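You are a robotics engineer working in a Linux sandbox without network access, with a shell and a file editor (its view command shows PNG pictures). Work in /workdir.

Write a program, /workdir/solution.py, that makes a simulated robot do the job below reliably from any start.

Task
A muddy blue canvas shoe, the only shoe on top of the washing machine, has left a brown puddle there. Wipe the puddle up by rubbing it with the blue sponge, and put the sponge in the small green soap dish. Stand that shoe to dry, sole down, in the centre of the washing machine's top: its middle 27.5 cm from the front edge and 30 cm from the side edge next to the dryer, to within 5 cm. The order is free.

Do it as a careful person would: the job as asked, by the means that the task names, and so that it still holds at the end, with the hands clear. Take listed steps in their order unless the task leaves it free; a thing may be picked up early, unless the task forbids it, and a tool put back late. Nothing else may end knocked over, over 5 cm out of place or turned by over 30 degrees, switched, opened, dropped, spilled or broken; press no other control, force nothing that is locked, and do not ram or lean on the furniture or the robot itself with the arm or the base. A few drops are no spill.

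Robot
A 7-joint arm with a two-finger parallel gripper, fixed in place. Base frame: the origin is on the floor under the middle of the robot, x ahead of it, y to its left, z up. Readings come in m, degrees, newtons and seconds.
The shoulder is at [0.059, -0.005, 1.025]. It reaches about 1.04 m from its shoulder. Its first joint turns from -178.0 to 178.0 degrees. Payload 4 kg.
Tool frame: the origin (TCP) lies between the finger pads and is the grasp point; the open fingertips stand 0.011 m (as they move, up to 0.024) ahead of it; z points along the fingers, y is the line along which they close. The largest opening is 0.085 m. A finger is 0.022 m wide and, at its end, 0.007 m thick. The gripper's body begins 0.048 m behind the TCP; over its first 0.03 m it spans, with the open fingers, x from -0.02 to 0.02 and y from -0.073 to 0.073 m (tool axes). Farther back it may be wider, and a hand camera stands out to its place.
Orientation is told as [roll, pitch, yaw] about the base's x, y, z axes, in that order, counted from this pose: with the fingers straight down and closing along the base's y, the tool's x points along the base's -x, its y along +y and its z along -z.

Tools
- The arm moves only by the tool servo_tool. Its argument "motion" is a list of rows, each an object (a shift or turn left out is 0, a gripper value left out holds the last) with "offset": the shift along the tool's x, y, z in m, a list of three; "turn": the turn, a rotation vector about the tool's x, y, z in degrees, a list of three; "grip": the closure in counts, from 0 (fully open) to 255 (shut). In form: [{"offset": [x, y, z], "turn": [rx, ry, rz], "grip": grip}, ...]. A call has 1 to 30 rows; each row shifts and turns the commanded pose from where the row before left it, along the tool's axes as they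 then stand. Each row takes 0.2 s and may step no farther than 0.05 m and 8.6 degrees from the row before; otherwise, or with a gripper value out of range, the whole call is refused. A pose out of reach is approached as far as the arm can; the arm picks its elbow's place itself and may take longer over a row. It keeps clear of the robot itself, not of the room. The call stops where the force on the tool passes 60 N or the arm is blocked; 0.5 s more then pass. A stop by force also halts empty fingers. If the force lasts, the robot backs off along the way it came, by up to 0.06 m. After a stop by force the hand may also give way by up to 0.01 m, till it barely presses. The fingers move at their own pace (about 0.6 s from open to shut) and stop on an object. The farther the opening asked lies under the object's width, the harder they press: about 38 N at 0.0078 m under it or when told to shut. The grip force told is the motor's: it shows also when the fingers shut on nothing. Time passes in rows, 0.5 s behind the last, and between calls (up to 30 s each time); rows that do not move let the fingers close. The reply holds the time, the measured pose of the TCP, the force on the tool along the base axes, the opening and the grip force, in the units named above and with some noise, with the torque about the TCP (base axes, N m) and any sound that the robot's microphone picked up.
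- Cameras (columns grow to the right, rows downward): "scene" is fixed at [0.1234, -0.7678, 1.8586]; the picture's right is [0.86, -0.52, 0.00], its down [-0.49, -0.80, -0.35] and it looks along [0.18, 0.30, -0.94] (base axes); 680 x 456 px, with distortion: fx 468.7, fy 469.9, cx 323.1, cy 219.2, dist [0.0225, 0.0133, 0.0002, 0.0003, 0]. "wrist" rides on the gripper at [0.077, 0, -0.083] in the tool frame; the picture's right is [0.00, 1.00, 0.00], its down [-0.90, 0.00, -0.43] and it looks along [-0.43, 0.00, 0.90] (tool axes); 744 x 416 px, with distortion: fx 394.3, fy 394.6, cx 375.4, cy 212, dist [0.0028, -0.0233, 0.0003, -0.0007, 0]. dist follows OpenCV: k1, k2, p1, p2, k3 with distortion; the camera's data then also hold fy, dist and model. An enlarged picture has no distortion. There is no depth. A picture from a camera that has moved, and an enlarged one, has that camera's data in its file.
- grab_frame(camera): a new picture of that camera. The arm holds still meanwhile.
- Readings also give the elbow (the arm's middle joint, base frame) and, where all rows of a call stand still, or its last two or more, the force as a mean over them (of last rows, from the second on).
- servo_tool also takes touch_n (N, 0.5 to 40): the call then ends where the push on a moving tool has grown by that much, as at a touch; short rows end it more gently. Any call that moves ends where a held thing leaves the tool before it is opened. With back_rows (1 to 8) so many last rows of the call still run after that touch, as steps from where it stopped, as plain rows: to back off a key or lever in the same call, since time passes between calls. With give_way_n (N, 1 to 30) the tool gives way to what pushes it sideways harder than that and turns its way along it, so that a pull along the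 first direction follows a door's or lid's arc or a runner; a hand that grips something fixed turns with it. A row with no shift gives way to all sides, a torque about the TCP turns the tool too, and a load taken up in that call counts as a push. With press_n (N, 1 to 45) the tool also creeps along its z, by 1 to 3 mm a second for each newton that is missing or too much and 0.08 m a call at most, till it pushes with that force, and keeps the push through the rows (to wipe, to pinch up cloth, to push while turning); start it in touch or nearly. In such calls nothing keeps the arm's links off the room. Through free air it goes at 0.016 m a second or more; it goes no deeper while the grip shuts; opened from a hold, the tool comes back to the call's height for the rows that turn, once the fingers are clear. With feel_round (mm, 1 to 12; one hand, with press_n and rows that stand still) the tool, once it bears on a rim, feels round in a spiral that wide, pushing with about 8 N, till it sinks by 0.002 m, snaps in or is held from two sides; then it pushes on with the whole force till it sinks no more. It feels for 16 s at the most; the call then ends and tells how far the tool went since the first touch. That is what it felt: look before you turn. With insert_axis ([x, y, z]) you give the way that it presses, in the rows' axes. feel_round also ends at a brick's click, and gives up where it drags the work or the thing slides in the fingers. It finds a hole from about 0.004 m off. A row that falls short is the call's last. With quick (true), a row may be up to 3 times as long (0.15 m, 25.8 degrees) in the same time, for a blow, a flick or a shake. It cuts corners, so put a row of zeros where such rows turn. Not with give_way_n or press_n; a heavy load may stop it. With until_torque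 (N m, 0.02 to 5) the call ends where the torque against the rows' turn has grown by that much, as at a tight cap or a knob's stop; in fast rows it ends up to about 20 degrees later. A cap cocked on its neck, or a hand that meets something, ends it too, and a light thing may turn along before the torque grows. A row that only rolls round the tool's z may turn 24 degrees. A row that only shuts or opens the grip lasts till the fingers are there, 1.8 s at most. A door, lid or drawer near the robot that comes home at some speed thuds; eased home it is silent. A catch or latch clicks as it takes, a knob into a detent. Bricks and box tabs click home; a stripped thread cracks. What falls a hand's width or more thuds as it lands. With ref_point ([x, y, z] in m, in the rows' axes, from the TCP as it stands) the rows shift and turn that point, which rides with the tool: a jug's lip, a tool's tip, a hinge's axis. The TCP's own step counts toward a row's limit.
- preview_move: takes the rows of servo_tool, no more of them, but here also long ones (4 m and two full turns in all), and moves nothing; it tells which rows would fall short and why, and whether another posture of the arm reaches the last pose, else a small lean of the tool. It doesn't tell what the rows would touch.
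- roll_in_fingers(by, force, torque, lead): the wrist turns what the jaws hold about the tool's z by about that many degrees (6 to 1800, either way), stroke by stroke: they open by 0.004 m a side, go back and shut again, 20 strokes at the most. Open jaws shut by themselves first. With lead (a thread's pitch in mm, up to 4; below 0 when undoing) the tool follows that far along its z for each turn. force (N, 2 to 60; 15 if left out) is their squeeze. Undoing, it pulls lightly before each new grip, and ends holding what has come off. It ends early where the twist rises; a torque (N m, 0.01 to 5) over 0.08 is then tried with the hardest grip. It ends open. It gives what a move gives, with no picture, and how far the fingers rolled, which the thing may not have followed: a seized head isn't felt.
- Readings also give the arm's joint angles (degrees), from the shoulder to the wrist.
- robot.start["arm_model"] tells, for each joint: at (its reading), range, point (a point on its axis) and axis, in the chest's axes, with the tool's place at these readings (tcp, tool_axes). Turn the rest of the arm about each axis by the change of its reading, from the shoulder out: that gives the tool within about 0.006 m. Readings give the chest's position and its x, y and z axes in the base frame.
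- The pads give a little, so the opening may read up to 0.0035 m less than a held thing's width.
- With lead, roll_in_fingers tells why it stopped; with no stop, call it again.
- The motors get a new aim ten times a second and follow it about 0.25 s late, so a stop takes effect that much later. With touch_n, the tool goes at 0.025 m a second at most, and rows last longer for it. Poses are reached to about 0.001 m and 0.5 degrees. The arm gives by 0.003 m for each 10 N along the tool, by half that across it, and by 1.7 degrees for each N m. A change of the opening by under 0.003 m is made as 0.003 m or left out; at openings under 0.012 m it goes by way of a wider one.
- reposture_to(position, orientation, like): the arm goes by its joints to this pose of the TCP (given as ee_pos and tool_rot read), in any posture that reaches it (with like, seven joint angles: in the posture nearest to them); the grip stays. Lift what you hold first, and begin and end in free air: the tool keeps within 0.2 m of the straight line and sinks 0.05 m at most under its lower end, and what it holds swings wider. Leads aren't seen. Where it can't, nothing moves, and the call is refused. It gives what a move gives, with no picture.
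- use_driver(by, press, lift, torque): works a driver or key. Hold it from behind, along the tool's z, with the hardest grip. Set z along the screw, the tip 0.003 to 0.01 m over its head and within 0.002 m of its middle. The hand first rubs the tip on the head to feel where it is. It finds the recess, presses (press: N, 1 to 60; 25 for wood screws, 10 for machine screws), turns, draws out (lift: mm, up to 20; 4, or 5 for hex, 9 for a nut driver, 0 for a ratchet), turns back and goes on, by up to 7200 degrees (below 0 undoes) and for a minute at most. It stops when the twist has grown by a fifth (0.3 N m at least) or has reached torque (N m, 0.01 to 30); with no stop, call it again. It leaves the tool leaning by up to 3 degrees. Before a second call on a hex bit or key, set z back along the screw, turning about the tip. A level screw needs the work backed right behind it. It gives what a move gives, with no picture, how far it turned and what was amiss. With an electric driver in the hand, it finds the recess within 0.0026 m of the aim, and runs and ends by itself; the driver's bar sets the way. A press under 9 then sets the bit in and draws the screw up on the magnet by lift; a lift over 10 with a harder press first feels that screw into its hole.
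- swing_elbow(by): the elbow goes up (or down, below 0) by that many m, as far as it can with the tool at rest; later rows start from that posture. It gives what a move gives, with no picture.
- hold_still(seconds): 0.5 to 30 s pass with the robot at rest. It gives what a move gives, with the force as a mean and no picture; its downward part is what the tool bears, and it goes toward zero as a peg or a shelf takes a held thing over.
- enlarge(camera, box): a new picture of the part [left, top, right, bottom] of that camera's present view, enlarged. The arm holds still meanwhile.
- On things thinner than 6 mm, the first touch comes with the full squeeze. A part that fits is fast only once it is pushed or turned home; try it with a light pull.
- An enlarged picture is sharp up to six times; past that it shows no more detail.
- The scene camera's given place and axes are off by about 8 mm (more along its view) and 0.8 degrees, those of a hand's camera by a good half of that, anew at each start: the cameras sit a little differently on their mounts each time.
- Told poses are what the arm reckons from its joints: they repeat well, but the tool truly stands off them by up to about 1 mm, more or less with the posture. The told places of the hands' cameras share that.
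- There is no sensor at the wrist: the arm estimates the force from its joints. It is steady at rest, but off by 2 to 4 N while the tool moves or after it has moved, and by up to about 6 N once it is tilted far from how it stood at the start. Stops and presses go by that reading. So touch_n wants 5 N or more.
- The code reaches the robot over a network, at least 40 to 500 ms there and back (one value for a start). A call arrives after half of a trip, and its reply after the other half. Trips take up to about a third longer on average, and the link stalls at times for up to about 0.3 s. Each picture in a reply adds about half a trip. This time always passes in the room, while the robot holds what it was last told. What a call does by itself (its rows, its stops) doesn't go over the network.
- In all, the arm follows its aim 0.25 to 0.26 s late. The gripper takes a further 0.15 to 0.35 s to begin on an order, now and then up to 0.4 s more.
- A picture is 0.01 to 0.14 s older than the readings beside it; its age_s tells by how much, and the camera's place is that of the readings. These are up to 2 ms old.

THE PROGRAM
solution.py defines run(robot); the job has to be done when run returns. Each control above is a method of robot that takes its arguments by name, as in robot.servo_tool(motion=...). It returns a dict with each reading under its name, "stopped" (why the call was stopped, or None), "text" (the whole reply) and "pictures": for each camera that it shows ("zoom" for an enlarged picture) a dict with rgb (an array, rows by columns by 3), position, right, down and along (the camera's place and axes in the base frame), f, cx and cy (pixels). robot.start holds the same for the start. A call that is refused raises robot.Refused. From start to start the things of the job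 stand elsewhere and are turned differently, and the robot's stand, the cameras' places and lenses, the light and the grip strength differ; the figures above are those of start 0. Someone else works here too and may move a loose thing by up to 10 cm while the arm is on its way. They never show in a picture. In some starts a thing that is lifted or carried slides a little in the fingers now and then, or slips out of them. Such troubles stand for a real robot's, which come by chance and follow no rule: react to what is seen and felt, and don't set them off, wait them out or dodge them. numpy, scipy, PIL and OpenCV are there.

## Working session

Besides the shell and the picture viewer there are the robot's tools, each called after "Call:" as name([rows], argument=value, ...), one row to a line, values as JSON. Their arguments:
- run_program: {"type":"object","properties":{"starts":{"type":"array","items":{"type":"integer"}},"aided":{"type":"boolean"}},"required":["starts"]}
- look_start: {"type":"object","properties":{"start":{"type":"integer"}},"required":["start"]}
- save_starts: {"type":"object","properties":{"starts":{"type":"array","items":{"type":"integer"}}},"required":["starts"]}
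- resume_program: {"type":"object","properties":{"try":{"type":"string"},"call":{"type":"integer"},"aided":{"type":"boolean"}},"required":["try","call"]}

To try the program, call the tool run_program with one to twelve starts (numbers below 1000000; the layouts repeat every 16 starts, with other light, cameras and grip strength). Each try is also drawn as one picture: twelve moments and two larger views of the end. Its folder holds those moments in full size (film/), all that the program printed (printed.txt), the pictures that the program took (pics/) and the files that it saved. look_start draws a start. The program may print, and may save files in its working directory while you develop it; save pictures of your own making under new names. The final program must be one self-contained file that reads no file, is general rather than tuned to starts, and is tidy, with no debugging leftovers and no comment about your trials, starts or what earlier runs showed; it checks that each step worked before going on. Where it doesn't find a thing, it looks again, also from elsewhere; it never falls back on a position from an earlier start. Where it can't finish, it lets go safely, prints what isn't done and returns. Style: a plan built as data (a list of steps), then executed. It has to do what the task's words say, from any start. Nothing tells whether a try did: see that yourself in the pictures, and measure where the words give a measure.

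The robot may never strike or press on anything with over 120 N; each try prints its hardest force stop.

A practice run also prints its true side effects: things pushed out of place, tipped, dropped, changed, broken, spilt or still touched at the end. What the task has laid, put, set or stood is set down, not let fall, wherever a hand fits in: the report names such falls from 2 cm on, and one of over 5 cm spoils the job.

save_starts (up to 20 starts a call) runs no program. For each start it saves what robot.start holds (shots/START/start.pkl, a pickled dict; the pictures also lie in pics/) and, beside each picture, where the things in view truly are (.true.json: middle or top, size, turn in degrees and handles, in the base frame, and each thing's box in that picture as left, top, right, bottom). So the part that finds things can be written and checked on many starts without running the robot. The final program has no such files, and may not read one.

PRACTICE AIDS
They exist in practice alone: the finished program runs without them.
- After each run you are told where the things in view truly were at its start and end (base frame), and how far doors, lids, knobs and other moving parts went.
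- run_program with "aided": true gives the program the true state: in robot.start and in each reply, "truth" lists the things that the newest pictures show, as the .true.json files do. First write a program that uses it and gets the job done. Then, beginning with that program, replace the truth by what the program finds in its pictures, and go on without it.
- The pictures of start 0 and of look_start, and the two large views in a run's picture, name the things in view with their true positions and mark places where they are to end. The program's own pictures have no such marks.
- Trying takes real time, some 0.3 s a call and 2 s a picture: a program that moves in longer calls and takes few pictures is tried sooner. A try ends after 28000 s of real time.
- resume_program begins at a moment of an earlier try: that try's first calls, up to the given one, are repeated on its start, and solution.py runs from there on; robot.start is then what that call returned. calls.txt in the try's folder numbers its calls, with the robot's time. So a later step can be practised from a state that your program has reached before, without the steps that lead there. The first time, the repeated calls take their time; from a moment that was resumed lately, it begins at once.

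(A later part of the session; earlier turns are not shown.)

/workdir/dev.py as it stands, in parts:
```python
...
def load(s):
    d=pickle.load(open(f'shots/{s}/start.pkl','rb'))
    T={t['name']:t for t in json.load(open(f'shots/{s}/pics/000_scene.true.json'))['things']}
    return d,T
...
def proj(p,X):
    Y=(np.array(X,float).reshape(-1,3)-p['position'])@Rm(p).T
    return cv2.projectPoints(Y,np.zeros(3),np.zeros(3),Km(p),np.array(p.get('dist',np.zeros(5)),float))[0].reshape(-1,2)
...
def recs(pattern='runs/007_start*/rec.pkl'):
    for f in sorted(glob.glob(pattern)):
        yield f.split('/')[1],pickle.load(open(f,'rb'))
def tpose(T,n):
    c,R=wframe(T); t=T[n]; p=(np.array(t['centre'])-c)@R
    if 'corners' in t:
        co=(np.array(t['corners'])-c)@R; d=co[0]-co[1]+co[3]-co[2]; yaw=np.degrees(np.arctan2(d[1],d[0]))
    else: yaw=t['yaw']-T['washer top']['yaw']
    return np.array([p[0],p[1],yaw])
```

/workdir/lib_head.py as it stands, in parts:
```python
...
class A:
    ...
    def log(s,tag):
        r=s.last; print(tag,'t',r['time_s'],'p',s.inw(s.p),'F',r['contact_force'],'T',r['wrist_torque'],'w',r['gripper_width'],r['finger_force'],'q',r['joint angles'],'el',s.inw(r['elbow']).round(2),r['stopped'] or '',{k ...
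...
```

```bash
mkdir -p /workdir/src; cd /workdir; cat > src/a_head.py <<'E'
"""Wipe the puddle off the washer, put the sponge in its dish and stand the shoe in the centre.

The work is done in the washer's frame: the origin is the centre of its top, x runs along the
front edge toward the dryer, y toward the back wall and z up.  Lengths are in m, angles in
degrees.  A thing's pose is (x, y, yaw).  The hand's pose is (x, y, z, heading, tilt, lean): the
tool's x points along the heading, the fingers tilt toward it, and the hand leans sideways.
"""
from dataclasses import dataclass
from itertools import product
from typing import Callable

import cv2
import numpy as np
from scipy.spatial import cKDTree
from scipy.spatial.transform import Rotation

# The furniture.
TOP_HEIGHT = 0.85
TOP_WIDTH, TOP_DEPTH = 0.60, 0.55
SHELF_FRONT, SHELF_UNDERSIDE = 0.075, 0.41

# The job.
SHOE_GOAL = np.array([TOP_WIDTH / 2 - 0.30, 0.275 - TOP_DEPTH / 2])
SHOE_TOLERANCE = 0.05

FINGERS_DOWN = np.diag([1.0, -1.0, -1.0])
FULL_OPENING = 0.085


class Trouble(Exception):
    """A step did not work out; it may be tried again."""


# ------------------------------------------------------------------------------------ geometry

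def about_z(angle):
    c, s = np.cos(np.radians(angle)), np.sin(np.radians(angle))
    return np.array([[c, -s, 0.0], [s, c, 0.0], [0.0, 0.0, 1.0]])


def wrap(angle, period=360.0):
    return (angle + period / 2) % period - period / 2


def placed(points, pose):
    """Points of a thing that stands at pose."""
    return points @ about_z(pose[2]).T + [pose[0], pose[1], 0.0]


def unplaced(points, pose):
    """Points as seen from a thing that stands at pose."""
    return (points - np.array([pose[0], pose[1], 0.0])) @ about_z(pose[2])


def hand_axes(hand):
    """The tool's axes, as columns, at a hand pose."""
    slant = Rotation.from_euler("YX", hand[4:6], degrees=True).as_matrix()
    return about_z(hand[3]) @ FINGERS_DOWN @ slant


def in_room(points, hand):
    """Points that ride with the tool, given in its axes."""
    return points @ hand_axes(hand).T + hand[:3]


def in_hand(points, hand):
    return (points - hand[:3]) @ hand_axes(hand)


def raised(hand, by):
    return hand + [0, 0, by, 0, 0, 0]


def drawn_back(hand, by):
    return np.r_[hand[:3] - by * hand_axes(hand)[:, 2], hand[3:]]


def climb(merit, start, steps, halvings):
    """Compass search for the nearest maximum of merit."""
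    best, steps = np.array(start, float), np.array(steps, float)
    top = merit(best)
    for _ in range(halvings):
        for _ in range(30):
            before = top
            for move in np.vstack([np.diag(steps), -np.diag(steps)]):
                value = merit(best + move)
                if value > top:
                    best, top = best + move, value
            if top == before:
                break
        steps /= 2
    return best, top


def rounded_ring(length, width, radius, z):
    """The outline of a level rectangle with round corners."""
    points = []
    for quarter, (sx, sy) in enumerate([(1, 1), (-1, 1), (-1, -1), (1, -1)]):
        for angle in np.radians(90 * quarter + np.linspace(0, 90, 5)):
            points.append([sx * (length / 2 - radius) + radius * np.cos(angle),
                           sy * (width / 2 - radius) + radius * np.sin(angle), z])
    return np.array(points)


def skin(rings, spacing=0.005):
    """Points spread over the surface between successive rings."""
    points = []
    for first, second in zip(rings, rings[1:]):
        layers = int(np.linalg.norm(second - first, axis=1).max() / spacing) + 2
        for ring in np.linspace(first, second, layers):
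            for a, b in zip(ring, np.roll(ring, 1, axis=0)):
                points.append(np.linspace(a, b, int(np.linalg.norm(b - a) / spacing) + 2))
    points = np.vstack(points)
    return points[np.unique(np.round(points / spacing), axis=0, return_index=True)[1]]
E
cat > src/c_view.py <<'E'


# ------------------------------------------------------------------------------------ pictures

class View:
    """One picture without distortion, its camera in the washer's frame, and its colour classes."""

    def __init__(self, picture, washer, shift=(0.0, 0.0, 0.0)):
        self.lens = np.array([[picture["f"], 0.0, picture["cx"]],
                              [0.0, picture.get("fy", picture["f"]), picture["cy"]],
                              [0.0, 0.0, 1.0]])
        self.rgb = np.ascontiguousarray(picture["rgb"])
        self.usable = np.ones(self.rgb.shape[:2], np.uint8)
        if "dist" in picture:
            dist = np.asarray(picture["dist"], float)
            self.rgb = cv2.undistort(self.rgb, self.lens, dist)
            self.usable = cv2.erode(cv2.undistort(self.usable, self.lens, dist), None)
        self.usable = self.usable.astype(bool)
        self.axes = np.array([picture[k] for k in ("right", "down", "along")]) @ about_z(washer[2])
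        self.origin = unplaced(np.asarray(picture["position"]) - [0, 0, TOP_HEIGHT], washer) + shift
        self.colours = {}

    def project(self, points):
        rays = (np.atleast_2d(points) - self.origin) @ (self.lens @ self.axes).T
        return rays[:, :2] / np.maximum(rays[:, 2:], 0.01)

    def ground(self, pixels, z=0.0):
        """Where the rays through these pixels meet the level z."""
        pixels = np.atleast_2d(pixels)
        rays = np.c_[pixels, np.ones(len(pixels))] @ np.linalg.inv(self.lens).T @ self.axes
        return self.origin + rays * ((z - self.origin[2]) / np.minimum(rays[:, 2:], -1e-3))

    def silhouette(self, pieces, margin=0):
        """The pixels that these convex pieces cover, with a border of margin around the picture."""
        mask = np.zeros(np.add(self.usable.shape, 2 * margin), np.uint8)
        for piece in pieces:
            outline = np.round((self.project(piece) + margin) * 16).astype(np.int32)
            cv2.fillConvexPoly(mask, cv2.convexHull(outline), 1, shift=4)
        return mask

    def hide(self, pieces):
        self.usable &= self.silhouette(pieces) == 0

    def from_above(self, image, pose, size, step):
        """The image laid flat on the top: a square around pose, columns along its x, rows its y."""
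        count = int(round(size / step)) + 1
        square = np.array([[0, 0], [1, 0], [1, 1], [0, 1]], np.float32)
        corner = placed(np.array([[-size / 2, -size / 2, 0.0]]), pose)[0]
        plane = np.c_[about_z(pose[2])[:, :2] * step, corner - self.origin]
        return cv2.warpPerspective(image, self.lens @ self.axes @ plane, (count, count),
                                   flags=cv2.INTER_LINEAR | cv2.WARP_INVERSE_MAP)

    def classify(self, whites):
        """Sort the pixels by colour, with the lighter ones among whites taken as white."""
        smooth = cv2.GaussianBlur(self.rgb.astype(np.float32), (0, 0), 0.8) + 4
        sample = smooth[whites & self.usable]
        if len(sample) < 500:
            sample = smooth.reshape(-1, 3)
        level = sample.mean(axis=1)
        self.balanced = smooth / np.median(sample[level >= np.median(level)], axis=0)
        hue, saturation, value = cv2.split(cv2.cvtColor(self.balanced, cv2.COLOR_RGB2HSV))

        def tinted(low, high, least):
            return (hue >= low) & (hue < high) & (saturation > least) & self.usable

        self.colours = {
            "sponge": tinted(211, 222, 0.45),
            "canvas": tinted(222, 260, 0.25),
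            "dark": (value < 0.33) & (saturation < 0.45) & self.usable,
            "dish": tinted(50, 90, 0.28),
            "mud": tinted(5, 45, 0.45),
            "pods": tinted(165, 195, 0.45),
        }
        self.colours["shoe"] = self.colours["canvas"] | self.colours["dark"]
        return self

    def on_top(self, margin=0.0):
        outline = rounded_ring(TOP_WIDTH + 2 * margin, TOP_DEPTH + 2 * margin, 0.0, 0.0)
        pixels = np.indices(self.usable.shape)[::-1].reshape(2, -1).T
        inside = np.abs(self.ground(pixels)[:, :2]) < outline[:, :2].max(axis=0)
        return inside.all(axis=1).reshape(self.usable.shape)


def edge_templates(step):
    """Weights for the top's side edges and front edge, with plain surface just inside them."""
    x, y = np.meshgrid(np.arange(-0.32, 0.3201, step), np.arange(-0.32, 0.3201, step))

    def edge(depth, extent):
        line = np.exp(-0.5 * (depth / step) ** 2) * extent
        plain = ((depth > 0.012) & (depth < 0.045)) * extent
        return (line / line.sum() - plain / plain.sum()).astype(np.float32)

    sides = 2 * edge(TOP_WIDTH / 2 - abs(x), (y > -TOP_DEPTH / 2) & (y < 0.1))
    front = edge(TOP_DEPTH / 2 + y, abs(x) < TOP_WIDTH / 2)
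    inside = (abs(x) < TOP_WIDTH / 2) & (abs(y) < TOP_DEPTH / 2)
    return sides, front, inside.astype(np.float32) * step ** 2


def fit_top(view, centre, reach, yaws, step):
    """The pose, within reach of centre, at which the top's edges fit best and how well they do."""
    sides, front, inside = edge_templates(step)
    size = (len(sides) - 1 + 2 * round(reach / step)) * step
    shade = np.log(view.balanced)
    marks = np.dstack([view.colours[name] for name in ("mud", "dish", "canvas")] + [view.usable])
    best = (None, -np.inf, 0.0)
    for yaw in yaws:
        pose = (centre[0], centre[1], yaw)
        flat = cv2.GaussianBlur(view.from_above(shade, pose, size, step), (0, 0), 0.8)
        *things, seen = cv2.split(view.from_above(marks.astype(np.float32), pose, size, step))
        seen = cv2.erode(seen, None, iterations=2)
        across, along = (np.abs(cv2.Sobel(flat, -1, dx, 1 - dx, scale=0.125)).mean(axis=2)
                         for dx in (1, 0))
        edges = sum(cv2.matchTemplate(seen * np.tanh(np.maximum(a - 2 * b, 0) / 0.02), weights,
                                      cv2.TM_CCORR)
                    for a, b, weights in ((across, along, sides), (along, across, front)))
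        score = edges + sum(np.minimum(cv2.matchTemplate(mask, inside, cv2.TM_CCORR) / 0.003, 1) / 2
                            for mask in things)
        row, column = np.unravel_index(score.argmax(), score.shape)
        if score[row, column] > best[1]:
            offset = (np.array([[column, row, 0]]) - [len(score) // 2, len(score) // 2, 0]) * step
            best = (np.r_[placed(offset, pose)[0, :2], yaw], score[row, column], edges[row, column])
    return best[0], best[2]


def find_washer(picture, shift=(0.0, 0.0, 0.0), near=None):
    """The washer's pose in the base frame, sought in all the picture or near a guess; or None."""
    view = View(picture, (0.0, 0.0, 0.0), shift)
    view.classify(view.usable)
    if near is None:
        middle = view.ground(np.array(view.usable.shape[::-1]) / 2)[0]
        facing = np.degrees(np.arctan2(middle[1], middle[0])) - 90
        near, _ = fit_top(view, middle, 0.4, facing + np.arange(-60, 61, 2), 0.006)
    pose, quality = fit_top(view, near, 0.045, near[2] + np.arange(-3, 3.1, 0.5), 0.003)
    find_washer.q = quality
    return pose if quality > 0.6 else None


def camera_shift(views):
    """How far the hand camera sits from its told place, in tool axes, by the open fingers' pads.

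    views holds (view, hand pose, opening) for pictures with a light ground behind the fingers.
    """
    corner = np.radians([20, 45, 70])
    side = np.r_[np.c_[np.linspace(0.007, -0.007, 8), np.full(8, 0.011)],
                 np.c_[-0.008 - 0.003 * np.sin(corner), 0.008 + 0.003 * np.cos(corner)],
                 np.c_[np.full(10, -0.011), np.linspace(0.007, -0.014, 10)]]
    outward = np.r_[np.tile([0, 1], (8, 1)), np.c_[-np.sin(corner), np.cos(corner)],
                    np.tile([-1, 0], (10, 1))]
    tip_y = np.linspace(0.001, 0.006, 8)

    def outline(opening, grow):
        face = np.insert(side + grow * outward, 1, 0.0, axis=1)
        tip = np.c_[np.full(8, 0.0096 + 0.5 * grow), tip_y, np.full(8, 0.0104 + grow)]
        finger = np.r_[face, tip] + [0, opening / 2, 0]
        return np.r_[finger, finger * [1, -1, 1]]

    def contrast(blur, grow):
        tests = []
        for view, hand, opening in views:
            light = np.clip((view.balanced.max(axis=2) - 0.4) / 0.3, 0, 1)
            tests.append((view, hand_axes(hand), cv2.GaussianBlur(light, (0, 0), blur),
                          in_room(np.r_[outline(opening, grow), outline(opening, -grow)], hand)))

        def merit(shift):
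            total = 0.0
            for view, axes, light, points in tests:
                pixels = view.project(points - axes @ shift).astype(np.float32)
                values = cv2.remap(light, pixels[None], None, cv2.INTER_LINEAR).reshape(2, -1)
                total += (values[0] - values[1]).mean() / len(tests)
            return total
        return merit

    rough = contrast(3.0, 0.0025)
    shift = max(map(np.array, product(np.arange(-0.009, 0.0091, 0.003), repeat=3)), key=rough)
    shift, _ = climb(rough, shift, [0.0015] * 3, 2)
    shift, quality = climb(contrast(1.0, 0.001), shift, [0.0008] * 3, 4)
    camera_shift.q = quality
    return shift if quality > 0.5 else None
E
cat > t1.py <<'E'
import time
from dev import *
exec(open('src/a_head.py').read()+open('src/c_view.py').read())
def truew(T): w=T['washer top']; return np.array([*w['top'][:2],w['yaw']])
def handof(read,washer):
    R=about_z(washer[2]).T@Rot.from_euler('xyz',read['tool_rot'],degrees=True).as_matrix()@np.diag([-1.,1,-1])
    e=Rot.from_matrix(R@FINGERS_DOWN).as_euler('ZYX',degrees=True)
    return np.r_[unplaced(np.array(read['ee_pos'])-[0,0,TOP_HEIGHT],washer),e[0],-e[1],e[2]],R
if __name__=='__main__':
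  for s in range(20):
    d,T=load(s); t=time.time(); w=find_washer(d['pictures']['scene']); e=w-truew(T); e[2]=wrap(e[2]); print(s,e,round(find_washer.q,2),round(time.time()-t,2))
  for n,rec in recs():
    W=truew(rec[0]['truth']); out=[]
    for r in rec:
        if r['cam']!='wrist': continue
        v=View(r['pic'],W); v.classify(v.on_top()); h,R=handof(r['read'],W); assert np.allclose(R,hand_axes(h))
        sh=camera_shift([(v,h,r['read']['gripper_width'])]); out.append((None if sh is None else (sh*1000).round(1).tolist(),round(float(camera_shift.q),2)))
        if r['tag']=='overB': S=sh
    h,R=handof(rec[0]['read'],(0,0,0))
    w=find_washer(rec[0]['pic'],R@S,near=W+[.02,-.02,1]); e=w-W
    print(n,out[:4],e,round(find_washer.q,2))
E
python3 t1.py
```

```text
0 [ 0.0003 -0.009  -0.2374] 1.99 0.57
1 [ 0.0015  0.0152 -0.2289] 2.14 0.54
2 [ 0.0079 -0.0013  0.0286] 2.25 0.53
3 [-0.0042  0.0001 -1.016 ] 2.25 0.54
4 [ 0.0002 -0.0014  0.0687] 2.23 0.53
5 [-0.0047  0.0041 -0.0286] 2.13 0.53
6 [-0.0051  0.0163  0.6743] 1.83 0.53
7 [-0.0274 -0.0027 -0.3608] 1.89 0.51
8 [-0.0065 -0.0078  0.108 ] 1.91 0.52
9 [ 0.0004  0.0116 -0.2252] 2.13 0.52
10 [-0.0122 -0.0042  0.0035] 1.53 0.52
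11 [ 0.0129 -0.001  -0.5101] 2.15 0.54
12 [0.0107 0.0184 0.6625] 2.3 0.52
13 [ 0.0011 -0.0215 -0.5636] 2.05 0.5
14 [-0.0072 -0.0111  0.0783] 2.13 0.5
15 [0.0052 0.0027 0.6921] 2.18 0.49
16 [0.0089 0.0005 0.7693] 2.25 0.5
17 [-0.018  -0.0068  0.5211] 1.83 0.49
18 [ 0.0086  0.0094 -0.4476] 2.25 0.49
19 [ 0.0016  0.0008 -0.6306] 1.98 0.5
007_start0 [([1.5, -0.7, -1.6], 0.68), ([1.5, -0.6, -1.3], 0.75), ([1.6, -0.6, -1.5], 0.76), (None, 0.41)] [-0.0053 -0.0028 -0.5   ] 1.49
007_start1 [([1.9, -2.7, -6.9], 0.7), ([1.5, -2.7, -7.0], 0.77), ([1.5, -2.8, -7.2], 0.72), (None, 0.37)] [-0.0033 -0.0009  0.    ] 1.47
007_start10 [([-6.8, -2.8, 8.2], 0.7), ([-7.1, -2.9, 8.3], 0.71), ([-6.8, -3.1, 8.3], 0.74), (None, 0.38)] [-0.0032 -0.0049 -0.5   ] 1.43
007_start11 [([-3.3, -2.3, 1.9], 0.72), ([-3.5, -2.3, 1.7], 0.79), ([-3.1, -2.6, 1.3], 0.81), (None, 0.46)] [-0.0076 -0.0009  0.    ] 1.34
007_start12 [([0.5, 2.5, 1.2], 0.72), ([0.3, 2.8, 1.4], 0.73), ([0.2, 2.6, 1.2], 0.79), (None, 0.42)] [-0.0012 -0.003   0.    ] 1.5
007_start2 [([-0.8, 1.1, 4.9], 0.74), ([-1.5, 1.2, 5.2], 0.67), ([-0.8, 0.9, 5.3], 0.74), ([-1.0, 1.1, 5.2], 0.55)] [-0.0074 -0.0049 -0.5   ] 1.32
007_start4 [([-0.4, -0.8, -0.7], 0.7), ([-0.9, -0.3, -0.3], 0.79), ([-0.6, -0.7, -0.9], 0.65), (None, 0.41)] [-0.0055 -0.003   0.    ] 1.47
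007_start5 [([4.5, 4.2, -3.6], 0.69), ([4.5, 4.2, -3.4], 0.69), ([4.4, 4.1, -3.2], 0.77), (None, 0.42)] [-0.0055 -0.003   0.    ] 1.47
007_start6 [([-3.2, -0.6, 3.4], 0.73), ([-3.0, -0.5, 3.5], 0.8), ([-3.3, -0.5, 3.4], 0.8), (None, 0.4)] [-0.0032 -0.0049 -0.5   ] 1.43
007_start7 [([2.0, -4.9, 1.1], 0.62), ([1.9, -5.0, 1.0], 0.7), (None, 0.41), (None, 0.38)] [-0.0055  0.0012  0.    ] 1.55
007_start8 [([-3.7, 0.0, -4.0], 0.72), ([-3.8, 0.3, -3.4], 0.8), ([-3.8, 0.2, -3.6], 0.81), (None, 0.33)] [-0.0033 -0.0052  0.    ] 1.5
007_start9 [([-0.3, 2.0, 3.6], 0.7), ([0.1, 2.3, 3.9], 0.7), ([0.0, 2.2, 3.6], 0.71), (None, 0.42)] [-0.0033 -0.0009  0.    ] 1.28
```

```bash
cd /workdir; cat > mk.py <<'E'
from t1 import *
data=[]
for n,rec in recs():
    W=truew(rec[0]['truth']); vs=[]
    for r in rec[:3]:
        if r['cam']=='wrist':
            v=View(r['pic'],W); v.classify(v.on_top()); vs.append((v,handof(r['read'],W)[0],r['read']['gripper_width']))
    S=camera_shift(vs)
    for r in rec:
        h,R=handof(r['read'],W)
        data.append(dict(n=n,tag=r['tag'],cam=r['cam'],pic=r['pic'],W=W,hand=h,w=r['read']['gripper_width'],shift=R@S if r['cam']=='wrist' else np.zeros(3),poses={k:tpose(r['truth'],k) for k in('blue sponge','soap dish','canvas shoe')}))
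pickle.dump(data,open('data.pkl','wb'))
def vis(v):
    im=(v.rgb[:,:,::-1]*.5).astype(np.uint8)
    for k,c in dict(sponge=(255,255,0),canvas=(255,0,0),dark=(255,0,255),dish=(0,255,0),mud=(0,0,255),pods=(0,255,255)).items(): im[v.colours[k]]=c
    return cv2.resize(im,(520,290),interpolation=cv2.INTER_AREA)
ims=[]
for d in data:
    if d['n'] in('007_start7','007_start2','007_start5','007_start0') and d['tag'] in('scene','blue sponge','side'):
        v=View(d['pic'],d['W'],d['shift']); v.classify(v.on_top()); ims.append(vis(v))
cv2.imwrite('pics/m.png',np.vstack([np.hstack(ims[i:i+3]) for i in range(0,12,3)]))
E
python3 mk.py
```

```text
(no output)
```

View /workdir/pics/m.png

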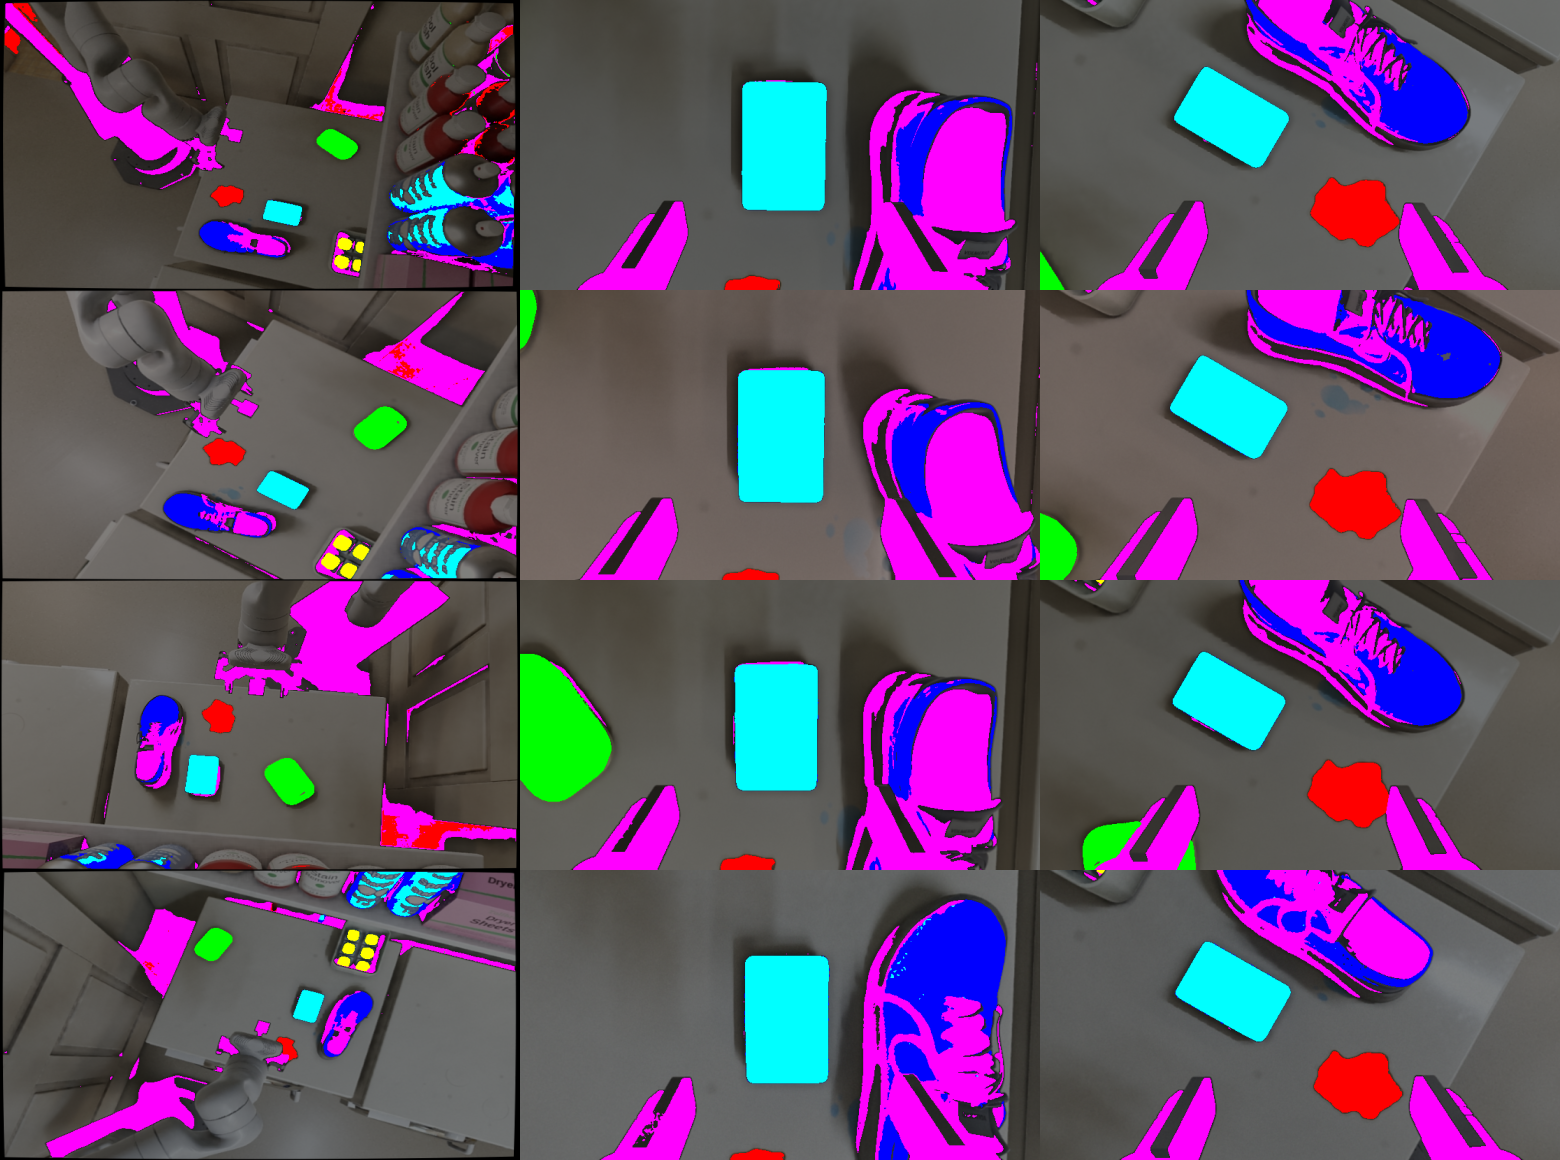

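```bash
cd /workdir; cat > fitshoe.py <<'E'
from t1 import *
data=pickle.load(open('data.pkl','rb'))
def finger_rings(opening,grow=0.0):
    tip=0.011+np.sqrt(0.0575**2-(opening/2-0.0055)**2)-0.044
    rings=[]
    for back,half,inner,outer in((0,.011,0,.007),(.012,.011,0,.012),(.036,.013,0,.014),(.044,.014,-.004,.031),(.075,.02,-.02,.031)):
        r=rounded_ring(2*(half+grow),outer-inner+2*grow,0,tip-back+grow)[::5]+[0,opening/2+(inner+outer)/2,0]; rings.append(r)
    return rings
def fingers(opening,grow):
    r=finger_rings(opening,grow); return [np.r_[a,b]*[1,s,1] for a,b in zip(r,r[1:]) for s in(1,-1)]
V=[]
for d in data:
    if d['cam']!='wrist' or d['tag']=='soap dish': continue
    v=View(d['pic'],d['W'],d['shift']); v.classify(v.on_top()); v.hide([in_room(p,d['hand']) for p in fingers(d['w'],.002)])
    val=v.balanced.max(2)
    sc=np.where(v.colours['canvas'],1,np.where(v.colours['sponge'],-1,np.clip((0.3-val)/.15,-1,.5))).astype(np.float32)*v.usable
    V.append((v,sc,d['poses']['canvas shoe'],d))
tab=np.array([[-.122,0,.008,.075,.008,.008],[-.11,0,.022,.078,.02,.018],[-.085,0,.03,.07,.028,.025],[-.05,0,.03,.065,.028,.025],[-.025,0,.03,.09,.028,.02],[.02,0,.038,.075,.032,.015],[.06,0,.044,.056,.038,.02],[.095,0,.035,.052,.03,.018],[.12,0,.012,.042,.012,.006]])
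def rings(tab):
    return [np.array([[x,c-wl,.024],[x,c-wm,.024+.55*(zt-.024)],[x,c-wt,zt],[x,c+wt,zt],[x,c+wm,.024+.55*(zt-.024)],[x,c+wl,.024]]) for x,c,wl,zt,wm,wt in tab]
def pcs(tab): r=rings(tab); return [np.r_[a,b] for a,b in zip(r,r[1:])]
def merit(t):
    P=pcs(t.reshape(-1,6)); return sum(cv2.mean(sc,v.silhouette([placed(p,pose) for p in P]))[0]*0+float((sc*v.silhouette([placed(p,pose) for p in P])).sum()) for v,sc,pose,d in V) if 0 else sum(float(cv2.sumElems(cv2.bitwise_and(sc,sc,mask=v.silhouette([placed(p,pose) for p in P])))[0]) for v,sc,pose,d in V)
if __name__=='__main__':
    t=tab.ravel().copy(); best=merit(t)
    for step in(.004,.004,.002,.002,.002,.001,.001,.001):
        for i in range(len(t)):
            for sg in(1,-1):
                while True:
                    u=t.copy(); u[i]+=sg*step; m=merit(u)
                    if m>best+30 and u.reshape(-1,6)[:,2:].min()>0: t,best=u,m
                    else: break
        print(step,best,flush=True)
    tab=t.reshape(-1,6); print((tab*1000).round().astype(int).tolist())
    ims=[]
    for v,sc,pose,d in V:
        if d['n'] in('007_start7','007_start5') and d['tag'] in('canvas shoe','blue sponge','side'):
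            im=v.rgb[:,:,::-1].copy(); m=v.silhouette([placed(p,pose) for p in pcs(tab)])
            cv2.drawContours(im,cv2.findContours(m,0,1)[0],-1,(0,255,0),1); cv2.drawContours(im,cv2.findContours((~v.usable).astype(np.uint8),1,1)[0],-1,(0,0,255),1); ims.append(im)
    cv2.imwrite('pics/m.png',np.hstack([np.vstack(ims[:3]),np.vstack(ims[3:])]))
E
time python3 fitshoe.py
```

```text
0.004 1098374.3455961412
0.004 1122150.2135711415
0.002 1130109.118302497
0.002 1132389.3684624834
0.002 1132708.851187575
0.001 1135836.8937176834
0.001 1136034.3152629891
0.001 1136034.3152629891
[[-112, -2, 12, 63, 6, 4], [-102, -4, 18, 78, 16, 16], [-84, 1, 27, 71, 30, 25], [-20, 1, 26, 52, 28, 21], [14, 3, 36, 60, 31, 20], [40, 0, 40, 57, 32, 19], [54, 0, 44, 36, 38, 20], [96, -2, 35, 41, 30, 14], [116, -3, 12, 42, 17, 4]]
real	3m11.192s
user	3m13.717s
sys	0m0.663s
```

View /workdir/pics/m.png

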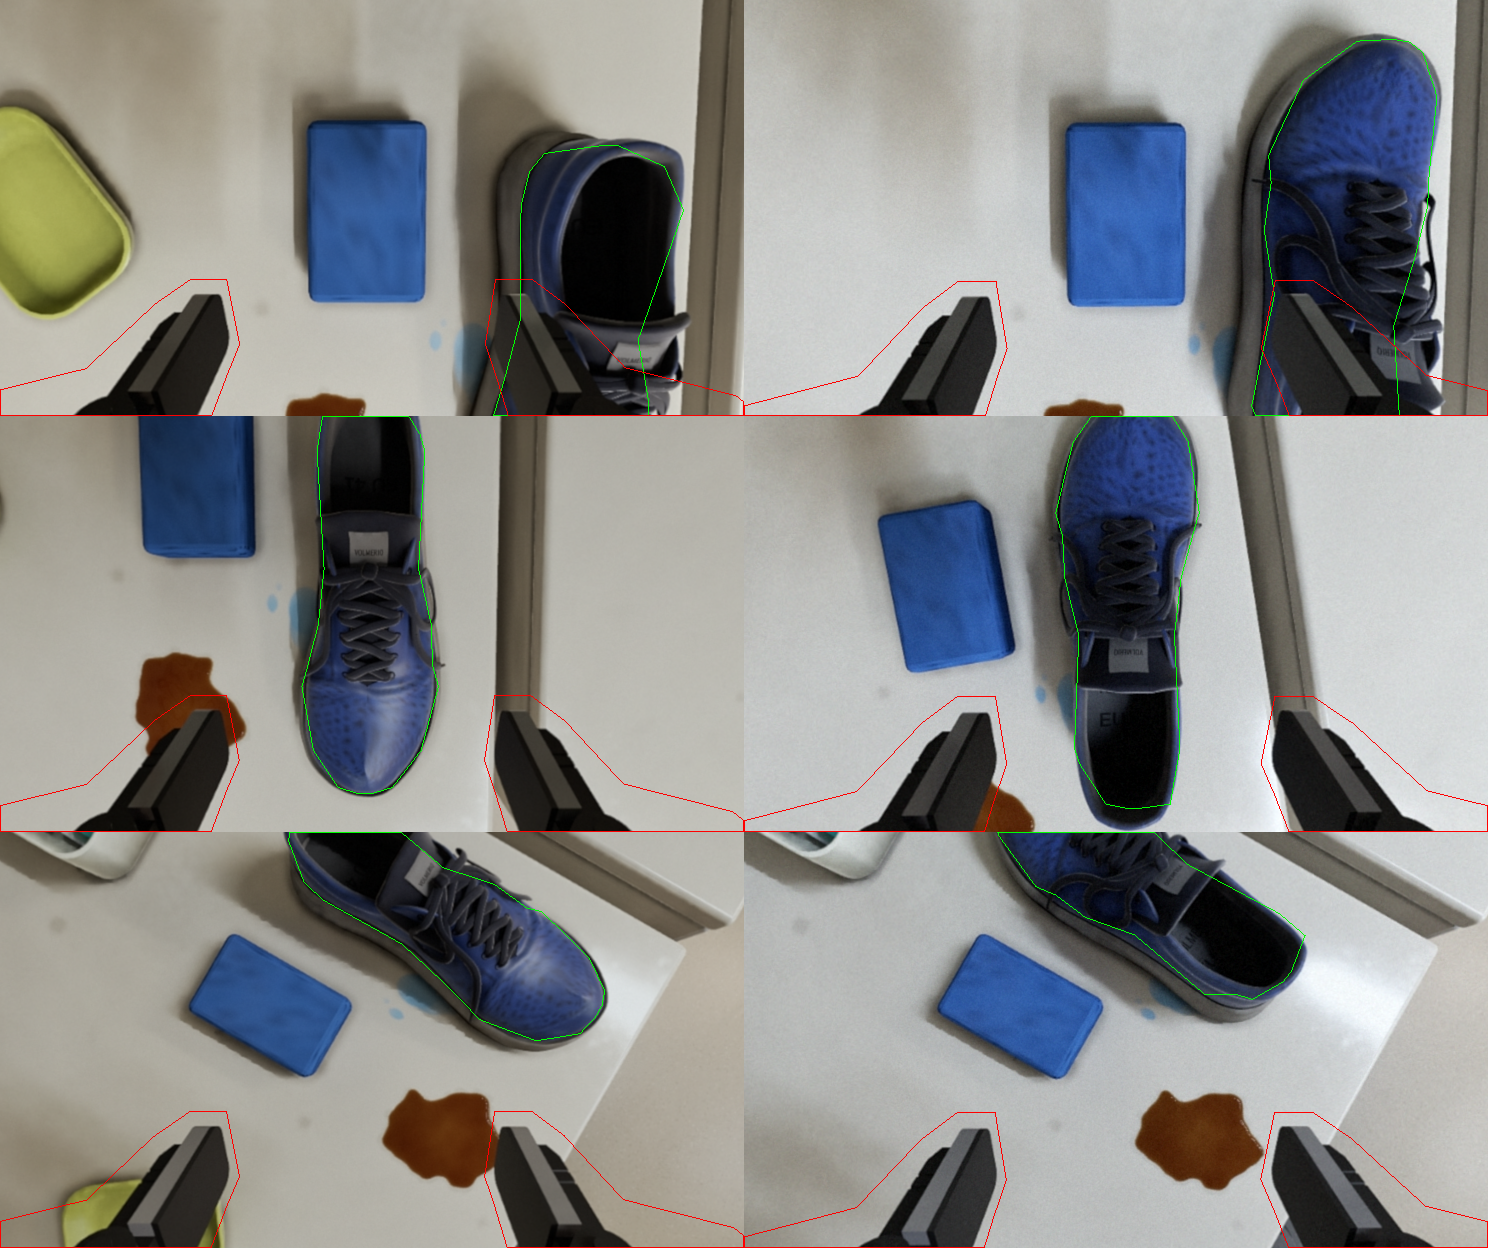

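```bash
cd /workdir; python3 - <<'E'
s=open('src/c_view.py').read()
s=s.replace('''            "dark": (value < 0.33) & (saturation < 0.45) & self.usable,
''','')
s=s.replace('''        self.colours["shoe"] = self.colours["canvas"] | self.colours["dark"]
''','''        laces = tinted(222, 290, 0.07) & (value < 0.6)
        self.colours["shoe"] = filled(self.colours["canvas"] | laces | (value < 0.16)) & self.usable
''')
s=s.replace('''        square = np.array([[0, 0], [1, 0], [1, 1], [0, 1]], np.float32)
''','')
s=s.replace('''class View:''','''def filled(mask):
    """The mask without specks and holes."""
    mask = cv2.morphologyEx(mask.astype(np.uint8), cv2.MORPH_CLOSE, np.ones((3, 3), np.uint8))
    mask = cv2.morphologyEx(mask, cv2.MORPH_OPEN, np.ones((3, 3), np.uint8))
    outlines, _ = cv2.findContours(mask, cv2.RETR_EXTERNAL, cv2.CHAIN_APPROX_SIMPLE)
    return cv2.drawContours(mask, outlines, -1, 1, cv2.FILLED).astype(bool)


class View:''')
s=s.replace("np.arange(-0.009, 0.0091, 0.003)","np.arange(-0.012, 0.0121, 0.003)")
open('src/c_view.py','w').write(s)
s=open('fitshoe.py').read()
s=s.replace("sc=np.where(v.colours['canvas'],1,np.where(v.colours['sponge'],-1,np.clip((0.3-val)/.15,-1,.5))).astype(np.float32)*v.usable","v.classify(v.on_top()); sc=(2*v.colours['shoe'].astype(np.float32)-1)*v.usable")
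i=s.index('tab=np.array'); j=s.index('\n',i)
s=s[:i]+"tab=np.array([[-.119,0,.008,.075,.008,.008],[-.108,0,.02,.078,.02,.018],[-.085,0,.028,.072,.029,.025],[-.04,0,.028,.068,.028,.025],[-.03,0,.027,.09,.028,.024],[.01,0,.035,.078,.031,.018],[.055,0,.044,.05,.038,.02],[.095,0,.036,.045,.03,.016],[.118,0,.012,.042,.012,.006]])"+s[j:]
s=s.replace("for i in range(len(t)):","for i in [k for k in range(len(t)) if k%6!=1 and (k%6 or k//6 in(0,4,8))]:").replace("(.004,.004,.002,.002,.002,.001,.001,.001)","(.003,.002,.002,.001,.001)")
open('fitshoe.py','w').write(s)
E
time python3 fitshoe.py; python3 -c "
import cv2;im=cv2.imread('/workdir/pics/m.png');cv2.imwrite('/workdir/pics/m.png',cv2.resize(im,None,fx=.7,fy=.7,interpolation=cv2.INTER_AREA))"
```

```text
0.003 1684995.0
0.002 1692270.0
0.002 1694464.0
0.001 1697565.0
0.001 1698209.0
[[-113, 0, 12, 78, 13, 5], [-108, 0, 18, 81, 17, 17], [-85, 0, 25, 70, 30, 25], [-40, 0, 24, 69, 29, 25], [-15, 0, 24, 77, 27, 24], [10, 0, 31, 74, 31, 13], [55, 0, 43, 36, 38, 20], [95, 0, 37, 41, 30, 16], [118, 0, 20, 39, 15, 4]]
real	1m37.024s
user	1m41.541s
sys	0m0.772s
```

View /workdir/pics/m.png

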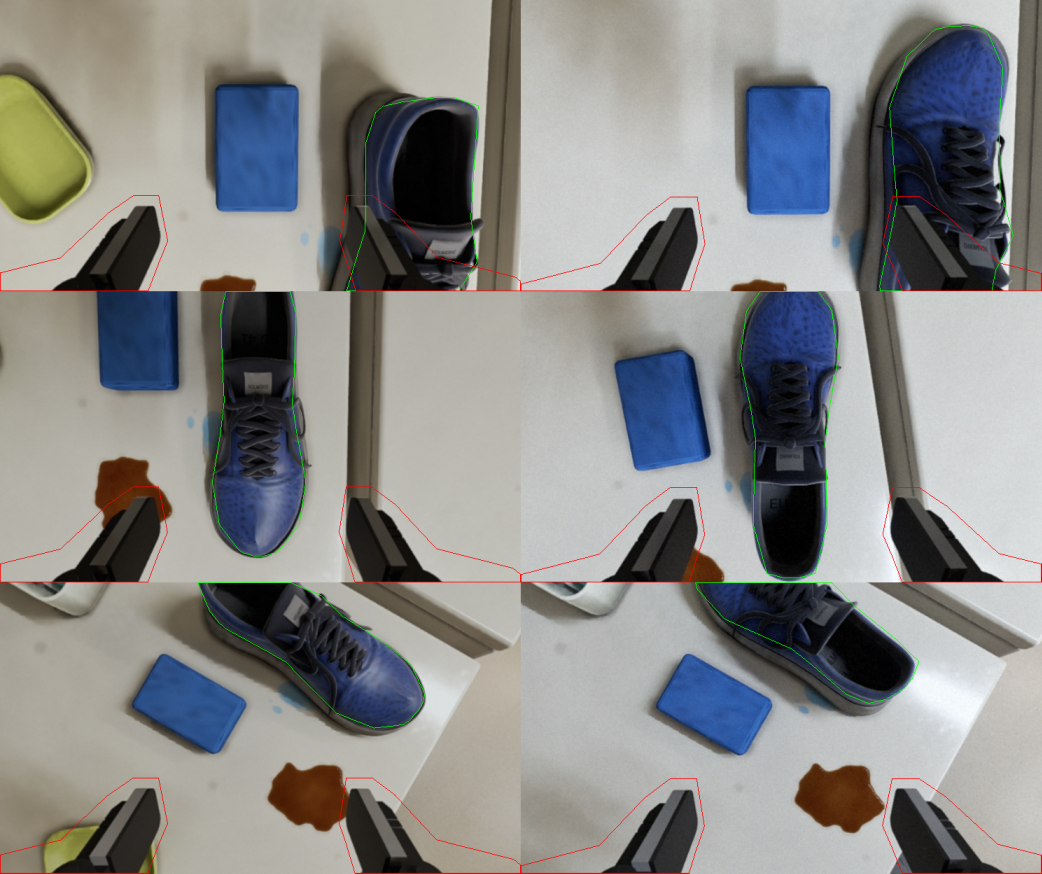

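```bash
cd /workdir; cat > src/b_shapes.py <<'E'


# -------------------------------------------------------------------------------------- shapes

class Shape:
    """A thing's form: convex pieces for its coloured part and a cloud of points for all of it."""

    def __init__(self, name, rings, period, hidden_by=(), whole=None):
        self.name, self.period, self.hidden_by = name, period, hidden_by
        self.pieces = [np.r_[a, b] for a, b in zip(rings, rings[1:])]
        self.cloud = skin(whole or rings)
        self.height = self.cloud[:, 2].max()
        self.area = cv2.contourArea(cv2.convexHull(self.cloud[:, :2].astype(np.float32)))

    def at(self, pose, z=0.0):
        return [placed(piece, pose) + [0, 0, z] for piece in self.pieces]


def capped(rings):
    """The rings of an upright body, closed at the top."""
    return rings + [rings[-1] * [0, 0, 1] + np.r_[rings[-1][:, :2].mean(axis=0), 0]]


def shoe_rings(with_sole):
    """Cross-sections from heel to toe, from x, height and half widths at welt, flank and top."""
    sections = np.array([[-117, 78, 10, 11, 5], [-108, 81, 18, 18, 17], [-85, 71, 26, 30, 25],
                         [-40, 69, 25, 29, 25], [-20, 84, 25, 28, 23], [10, 74, 32, 31, 14],
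                         [55, 48, 43, 37, 18], [95, 44, 37, 30, 15], [118, 39, 18, 14, 4]]) / 1000
    rings = []
    for x, height, welt, flank, top in sections:
        side = [(welt, 0.024), (flank, 0.011 + 0.55 * height), (top, height)]
        if with_sole:
            x, side = 1.06 * x, [(welt + 0.006, 0.0), (welt + 0.006, 0.024)] + side[1:]
        rings.append(np.array([(x, y, z) for y, z in side] + [(x, -y, z) for y, z in side[::-1]]))
    return rings


SPONGE_SIZE = np.array([0.095, 0.060, 0.030])
SPONGE = Shape("sponge", capped([rounded_ring(*SPONGE_SIZE[:2], 0.004, z)
                                 for z in (0.001, SPONGE_SIZE[2])]), 180, ("shoe",))
DISH = Shape("dish", [rounded_ring(0.100, 0.065, 0.018, 0.0), rounded_ring(0.115, 0.080, 0.024, 0.02)],
             180, ("shoe", "sponge"))
SHOE = Shape("shoe", shoe_rings(False), 360, whole=shoe_rings(True))
SHOE_TOE = shoe_rings(False)[6:8]


def fingertip(opening):
    """How far ahead of the TCP the fingertips stand; they swing forward as they close."""
    return np.sqrt(0.0575 ** 2 - (opening / 2 - 0.0055) ** 2) - 0.033


def finger_rings(opening, grow=0.0):
    """Cross-sections of both fingers, from the tip back, in tool axes."""
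    sections = [(0.0, 0.011, 0.0, 0.007), (0.012, 0.011, 0.0, 0.011), (0.036, 0.013, 0.0, 0.014),
                (0.046, 0.014, -0.004, 0.031), (0.075, 0.020, -0.020, 0.031)]
    rings = [rounded_ring(2 * (half + grow), outer - inner + 2 * grow, 0.0,
                          fingertip(opening) + grow - back)[::5] + [0, (opening + inner + outer) / 2, 0]
             for back, half, inner, outer in sections]
    return rings, [ring * [1, -1, 1] for ring in rings]


def finger_pieces(opening, grow):
    return [np.r_[a, b] for rings in finger_rings(opening, grow) for a, b in zip(rings, rings[1:])]


def block(length, width, x, near, far):
    """Points on a part of the hand that lies between near and far behind the TCP."""
    rings = [rounded_ring(length, width, 0.01, -back) + [x, 0, 0] for back in (far, near)]
    return skin(capped(rings), 0.012)


HAND_BODY = np.vstack([block(0.04, 0.08, 0.0, 0.048, 0.078), block(0.09, 0.09, 0.0, 0.078, 0.36),
                       block(0.04, 0.04, 0.08, 0.075, 0.12), block(0.04, 0.04, -0.06, 0.08, 0.13),
                       block(0.06, 0.09, 0.06, 0.14, 0.19)])


@lru_cache(maxsize=None)
def hand_cloud(opening):
    return np.vstack([HAND_BODY] + [skin(rings) for rings in finger_rings(opening)])
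E
sed -i 's/^from itertools import product/from functools import lru_cache\nfrom itertools import product/' src/a_head.py
cat > src/d_find.py <<'E'


def agreement(view, shape):
    """Per pixel: 1 where the thing shows, 0 where it could be hidden, -1 where it is not."""
    hidden = np.any([~view.usable] + [view.colours[name] for name in shape.hidden_by], axis=0)
    return np.where(view.colours[shape.name], 1.0, np.where(hidden, 0.0, -1.0)).astype(np.float32)


def covered(image, mask):
    return cv2.mean(image, mask)[0] * cv2.countNonZero(mask)


def find_thing(view, shape, guess=None, z=0.0):
    """The pose at which the shape, standing at height z, matches the picture; or None."""
    count, labels = cv2.connectedComponents(view.colours[shape.name].astype(np.uint8))
    telling = view.colours["canvas" if shape is SHOE else shape.name] & view.on_top(0.04)
    sizes = np.bincount(labels[telling], minlength=count + 1)[1:]
    if sizes.max() < 60:
        return None
    blob = labels == 1 + sizes.argmax()
    points = view.ground(np.argwhere(blob)[:, ::-1], z + 0.6 * shape.height)[:, :2]
    long_axis = np.linalg.eigh(np.cov(points.T))[1][:, 1]
    yaw = np.degrees(np.arctan2(long_axis[1], long_axis[0]))
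    starts = [np.r_[points.mean(axis=0), yaw + turn] for turn in (0, shape.period / 2)]
    votes = agreement(view, shape)
    canvas = np.where(view.colours["canvas"], 1.0, -1.0) * view.usable

    def merit(pose):
        return covered(votes, view.silhouette(shape.at(pose, z)))

    def toe_is_blue(pose):
        return covered(canvas, view.silhouette([placed(np.vstack(SHOE_TOE), pose)]))

    fits = [climb(merit, start, [0.016, 0.016, 16], 4) for start in starts + [guess] * (guess is not None)]
    pose, _ = max(fits, key=lambda fit: fit[1] + (toe_is_blue(fit[0]) if shape is SHOE else 0))
    pose, _ = climb(merit, pose, [0.001, 0.001, 1], 3)
    inside = view.silhouette(shape.at(pose, z)).astype(bool)
    overlap = (inside & (votes > 0)).sum() / (blob | inside & (votes != 0)).sum()
    in_view = (inside & view.usable).sum() / max(view.silhouette(shape.at(pose, z), 400).sum(), 1)
    find_thing.q = (round(float(overlap), 2), round(float(in_view), 2))
    return pose if overlap > 0.75 and in_view > 0.6 else None
E
cat > t2.py <<'E'
import time
from t1 import *
exec(open('src/a_head.py').read()+open('src/b_shapes.py').read()+open('src/c_view.py').read()+open('src/d_find.py').read())
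data=pickle.load(open('data.pkl','rb'))
res={}
for d in data:
    W=d['W']
    if d['cam']=='scene': W=find_washer(d['pic'])
    v=View(d['pic'],W,d['shift'])
    if d['cam']=='wrist': v.hide([in_room(p,d['hand']) for p in finger_pieces(d['w'],.002)])
    else: v.hide([np.array([[x,y,.44] for x in(-.5,.8) for y in(SHELF_FRONT,.6)])])
    v.classify(v.on_top())
    for sh,n in((SPONGE,'blue sponge'),(DISH,'soap dish'),(SHOE,'canvas shoe')):
        t=time.time(); find_thing.q=None; p=find_thing(v,sh)
        if p is None: res.setdefault((n,d['tag']),[]).append(None if find_thing.q is None else find_thing.q); continue
        e=p-d['poses'][n]; e[2]=wrap(e[2],sh.period); res.setdefault((n,d['tag']),[]).append(np.r_[e[:2]*1000,e[2],find_thing.q,time.time()-t])
for k in sorted(res):
    ok=np.array([r for r in res[k] if isinstance(r,np.ndarray)]); no=[r for r in res[k] if isinstance(r,tuple)]
    print(k,len(ok),*( ('mean',ok[:,:3].mean(0).round(1),'max',abs(ok[:,:3]).max(0).round(1),'min q',ok[:,3:5].min(0),'t',ok[:,5].mean().round(2)) if len(ok) else ()),no[:4])
E
python3 t2.py
```

```text
('blue sponge', 'blue sponge') 12 mean [0.2 0.3 0.2] max [1.4 1.8 0.9] min q [0.95 1.  ] t 0.04 []
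('blue sponge', 'canvas shoe') 11 mean [ 1.5 -1.2  0.2] max [3.  5.1 0.7] min q [0.97 0.71] t 0.05 [(0.99, 0.44)]
('blue sponge', 'overA') 12 mean [-0.2 -0.7  0.1] max [2.8 4.4 0.9] min q [0.98 0.76] t 0.04 []
('blue sponge', 'overB') 12 mean [-0.3 -1.6  0.2] max [2.  6.3 1. ] min q [0.97 1.  ] t 0.04 []
('blue sponge', 'scene') 11 mean [-0.8  1.   0.1] max [4.4 3.5 1. ] min q [0.95 1.  ] t 0.04 []
('blue sponge', 'side') 12 mean [ 0.5 -1.  -0. ] max [1.8 3.7 0.8] min q [0.96 1.  ] t 0.04 []
('blue sponge', 'soap dish') 4 mean [-0.4 -0.6  0.2] max [2.4 3.7 0.3] min q [0.97 0.82] t 0.05 [(0.97, 0.31), (0.99, 0.44), (1.0, 0.1)]
('canvas shoe', 'blue sponge') 0 [(0.92, 0.44), (0.94, 0.42), (0.93, 0.43), (0.92, 0.32)]
('canvas shoe', 'canvas shoe') 12 mean [ 0.5 -0.2 -0.5] max [1.8 2.7 1. ] min q [0.88 0.84] t 0.06 []
('canvas shoe', 'overA') 12 mean [-0.7 -0.1 -0.3] max [7.7 2.8 2.9] min q [0.92 0.78] t 0.06 []
('canvas shoe', 'overB') 12 mean [-1.6 -2.3 -1.3] max [3.3 5.8 2.3] min q [0.93 0.68] t 0.07 []
('canvas shoe', 'scene') 11 mean [-1.3  0.5 -0.3] max [5.2 7.3 1. ] min q [0.92 1.  ] t 0.05 []
('canvas shoe', 'side') 12 mean [-0.3 -0.3 -0.7] max [3.3 4.5 1.5] min q [0.93 0.64] t 0.06 []
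('canvas shoe', 'soap dish') 0 [(0.0, 0.0), (0.0, 0.0)]
('soap dish', 'blue sponge') 4 mean [-0.8  0.7 -0.1] max [2.8 3.6 2.1] min q [0.95 0.61] t 0.04 [(0.95, 0.15), (0.97, 0.21), (0.92, 0.04)]
('soap dish', 'canvas shoe') 0 []
('soap dish', 'overA') 6 mean [0.3 1.4 0.5] max [0.9 4.7 2.6] min q [0.9  0.73] t 0.04 [(0.98, 0.37)]
('soap dish', 'overB') 12 mean [ 0.2  0.3 -0.2] max [2.4 4.9 3.9] min q [0.9  0.69] t 0.04 []
('soap dish', 'scene') 12 mean [10.2 -1.8  7.7] max [142.2  43.2  85. ] min q [0.91 1.  ] t 0.04 []
('soap dish', 'side') 0 [(0.9, 0.02), (0.97, 0.06), (0.99, 0.34), (0.94, 0.15)]
('soap dish', 'soap dish') 12 mean [-0.7  1.  -0. ] max [1.9 2.8 1.2] min q [0.93 1.  ] t 0.04 []
```

```bash
cd /workdir; cat > t3.py <<'E'
from t1 import *
exec(open('src/a_head.py').read()+open('src/b_shapes.py').read()+open('src/c_view.py').read()+open('src/d_find.py').read())
for d in pickle.load(open('data.pkl','rb')):
    if d['cam']=='scene': W=find_washer(d['pic']); print(d['n'],W-d['W'],round(find_washer.q,2))
E
python3 t3.py
```

```text
007_start0 [ 0.0003 -0.009  -0.2374] 1.84
007_start1 [ 0.0015  0.0152 -0.2289] 1.95
007_start10 [ -0.0405   0.0505 -86.9965] 1.33
007_start11 [ 0.0129 -0.001  -0.0101] 1.95
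007_start12 [0.0107 0.0184 0.6625] 2.11
007_start2 [ 0.0092 -0.0001  0.0286] 1.92
007_start4 [ 0.0002 -0.0015  0.0687] 2.01
007_start5 [-0.0065  0.0057  0.4714] 1.98
007_start6 [-0.0051  0.0163  0.6743] 1.52
007_start7 [-0.028  -0.0023 -0.3608] 2.08
007_start8 [-0.0065 -0.0078  0.108 ] 1.79
007_start9 [ 0.0005  0.0117 -0.2252] 1.93
```

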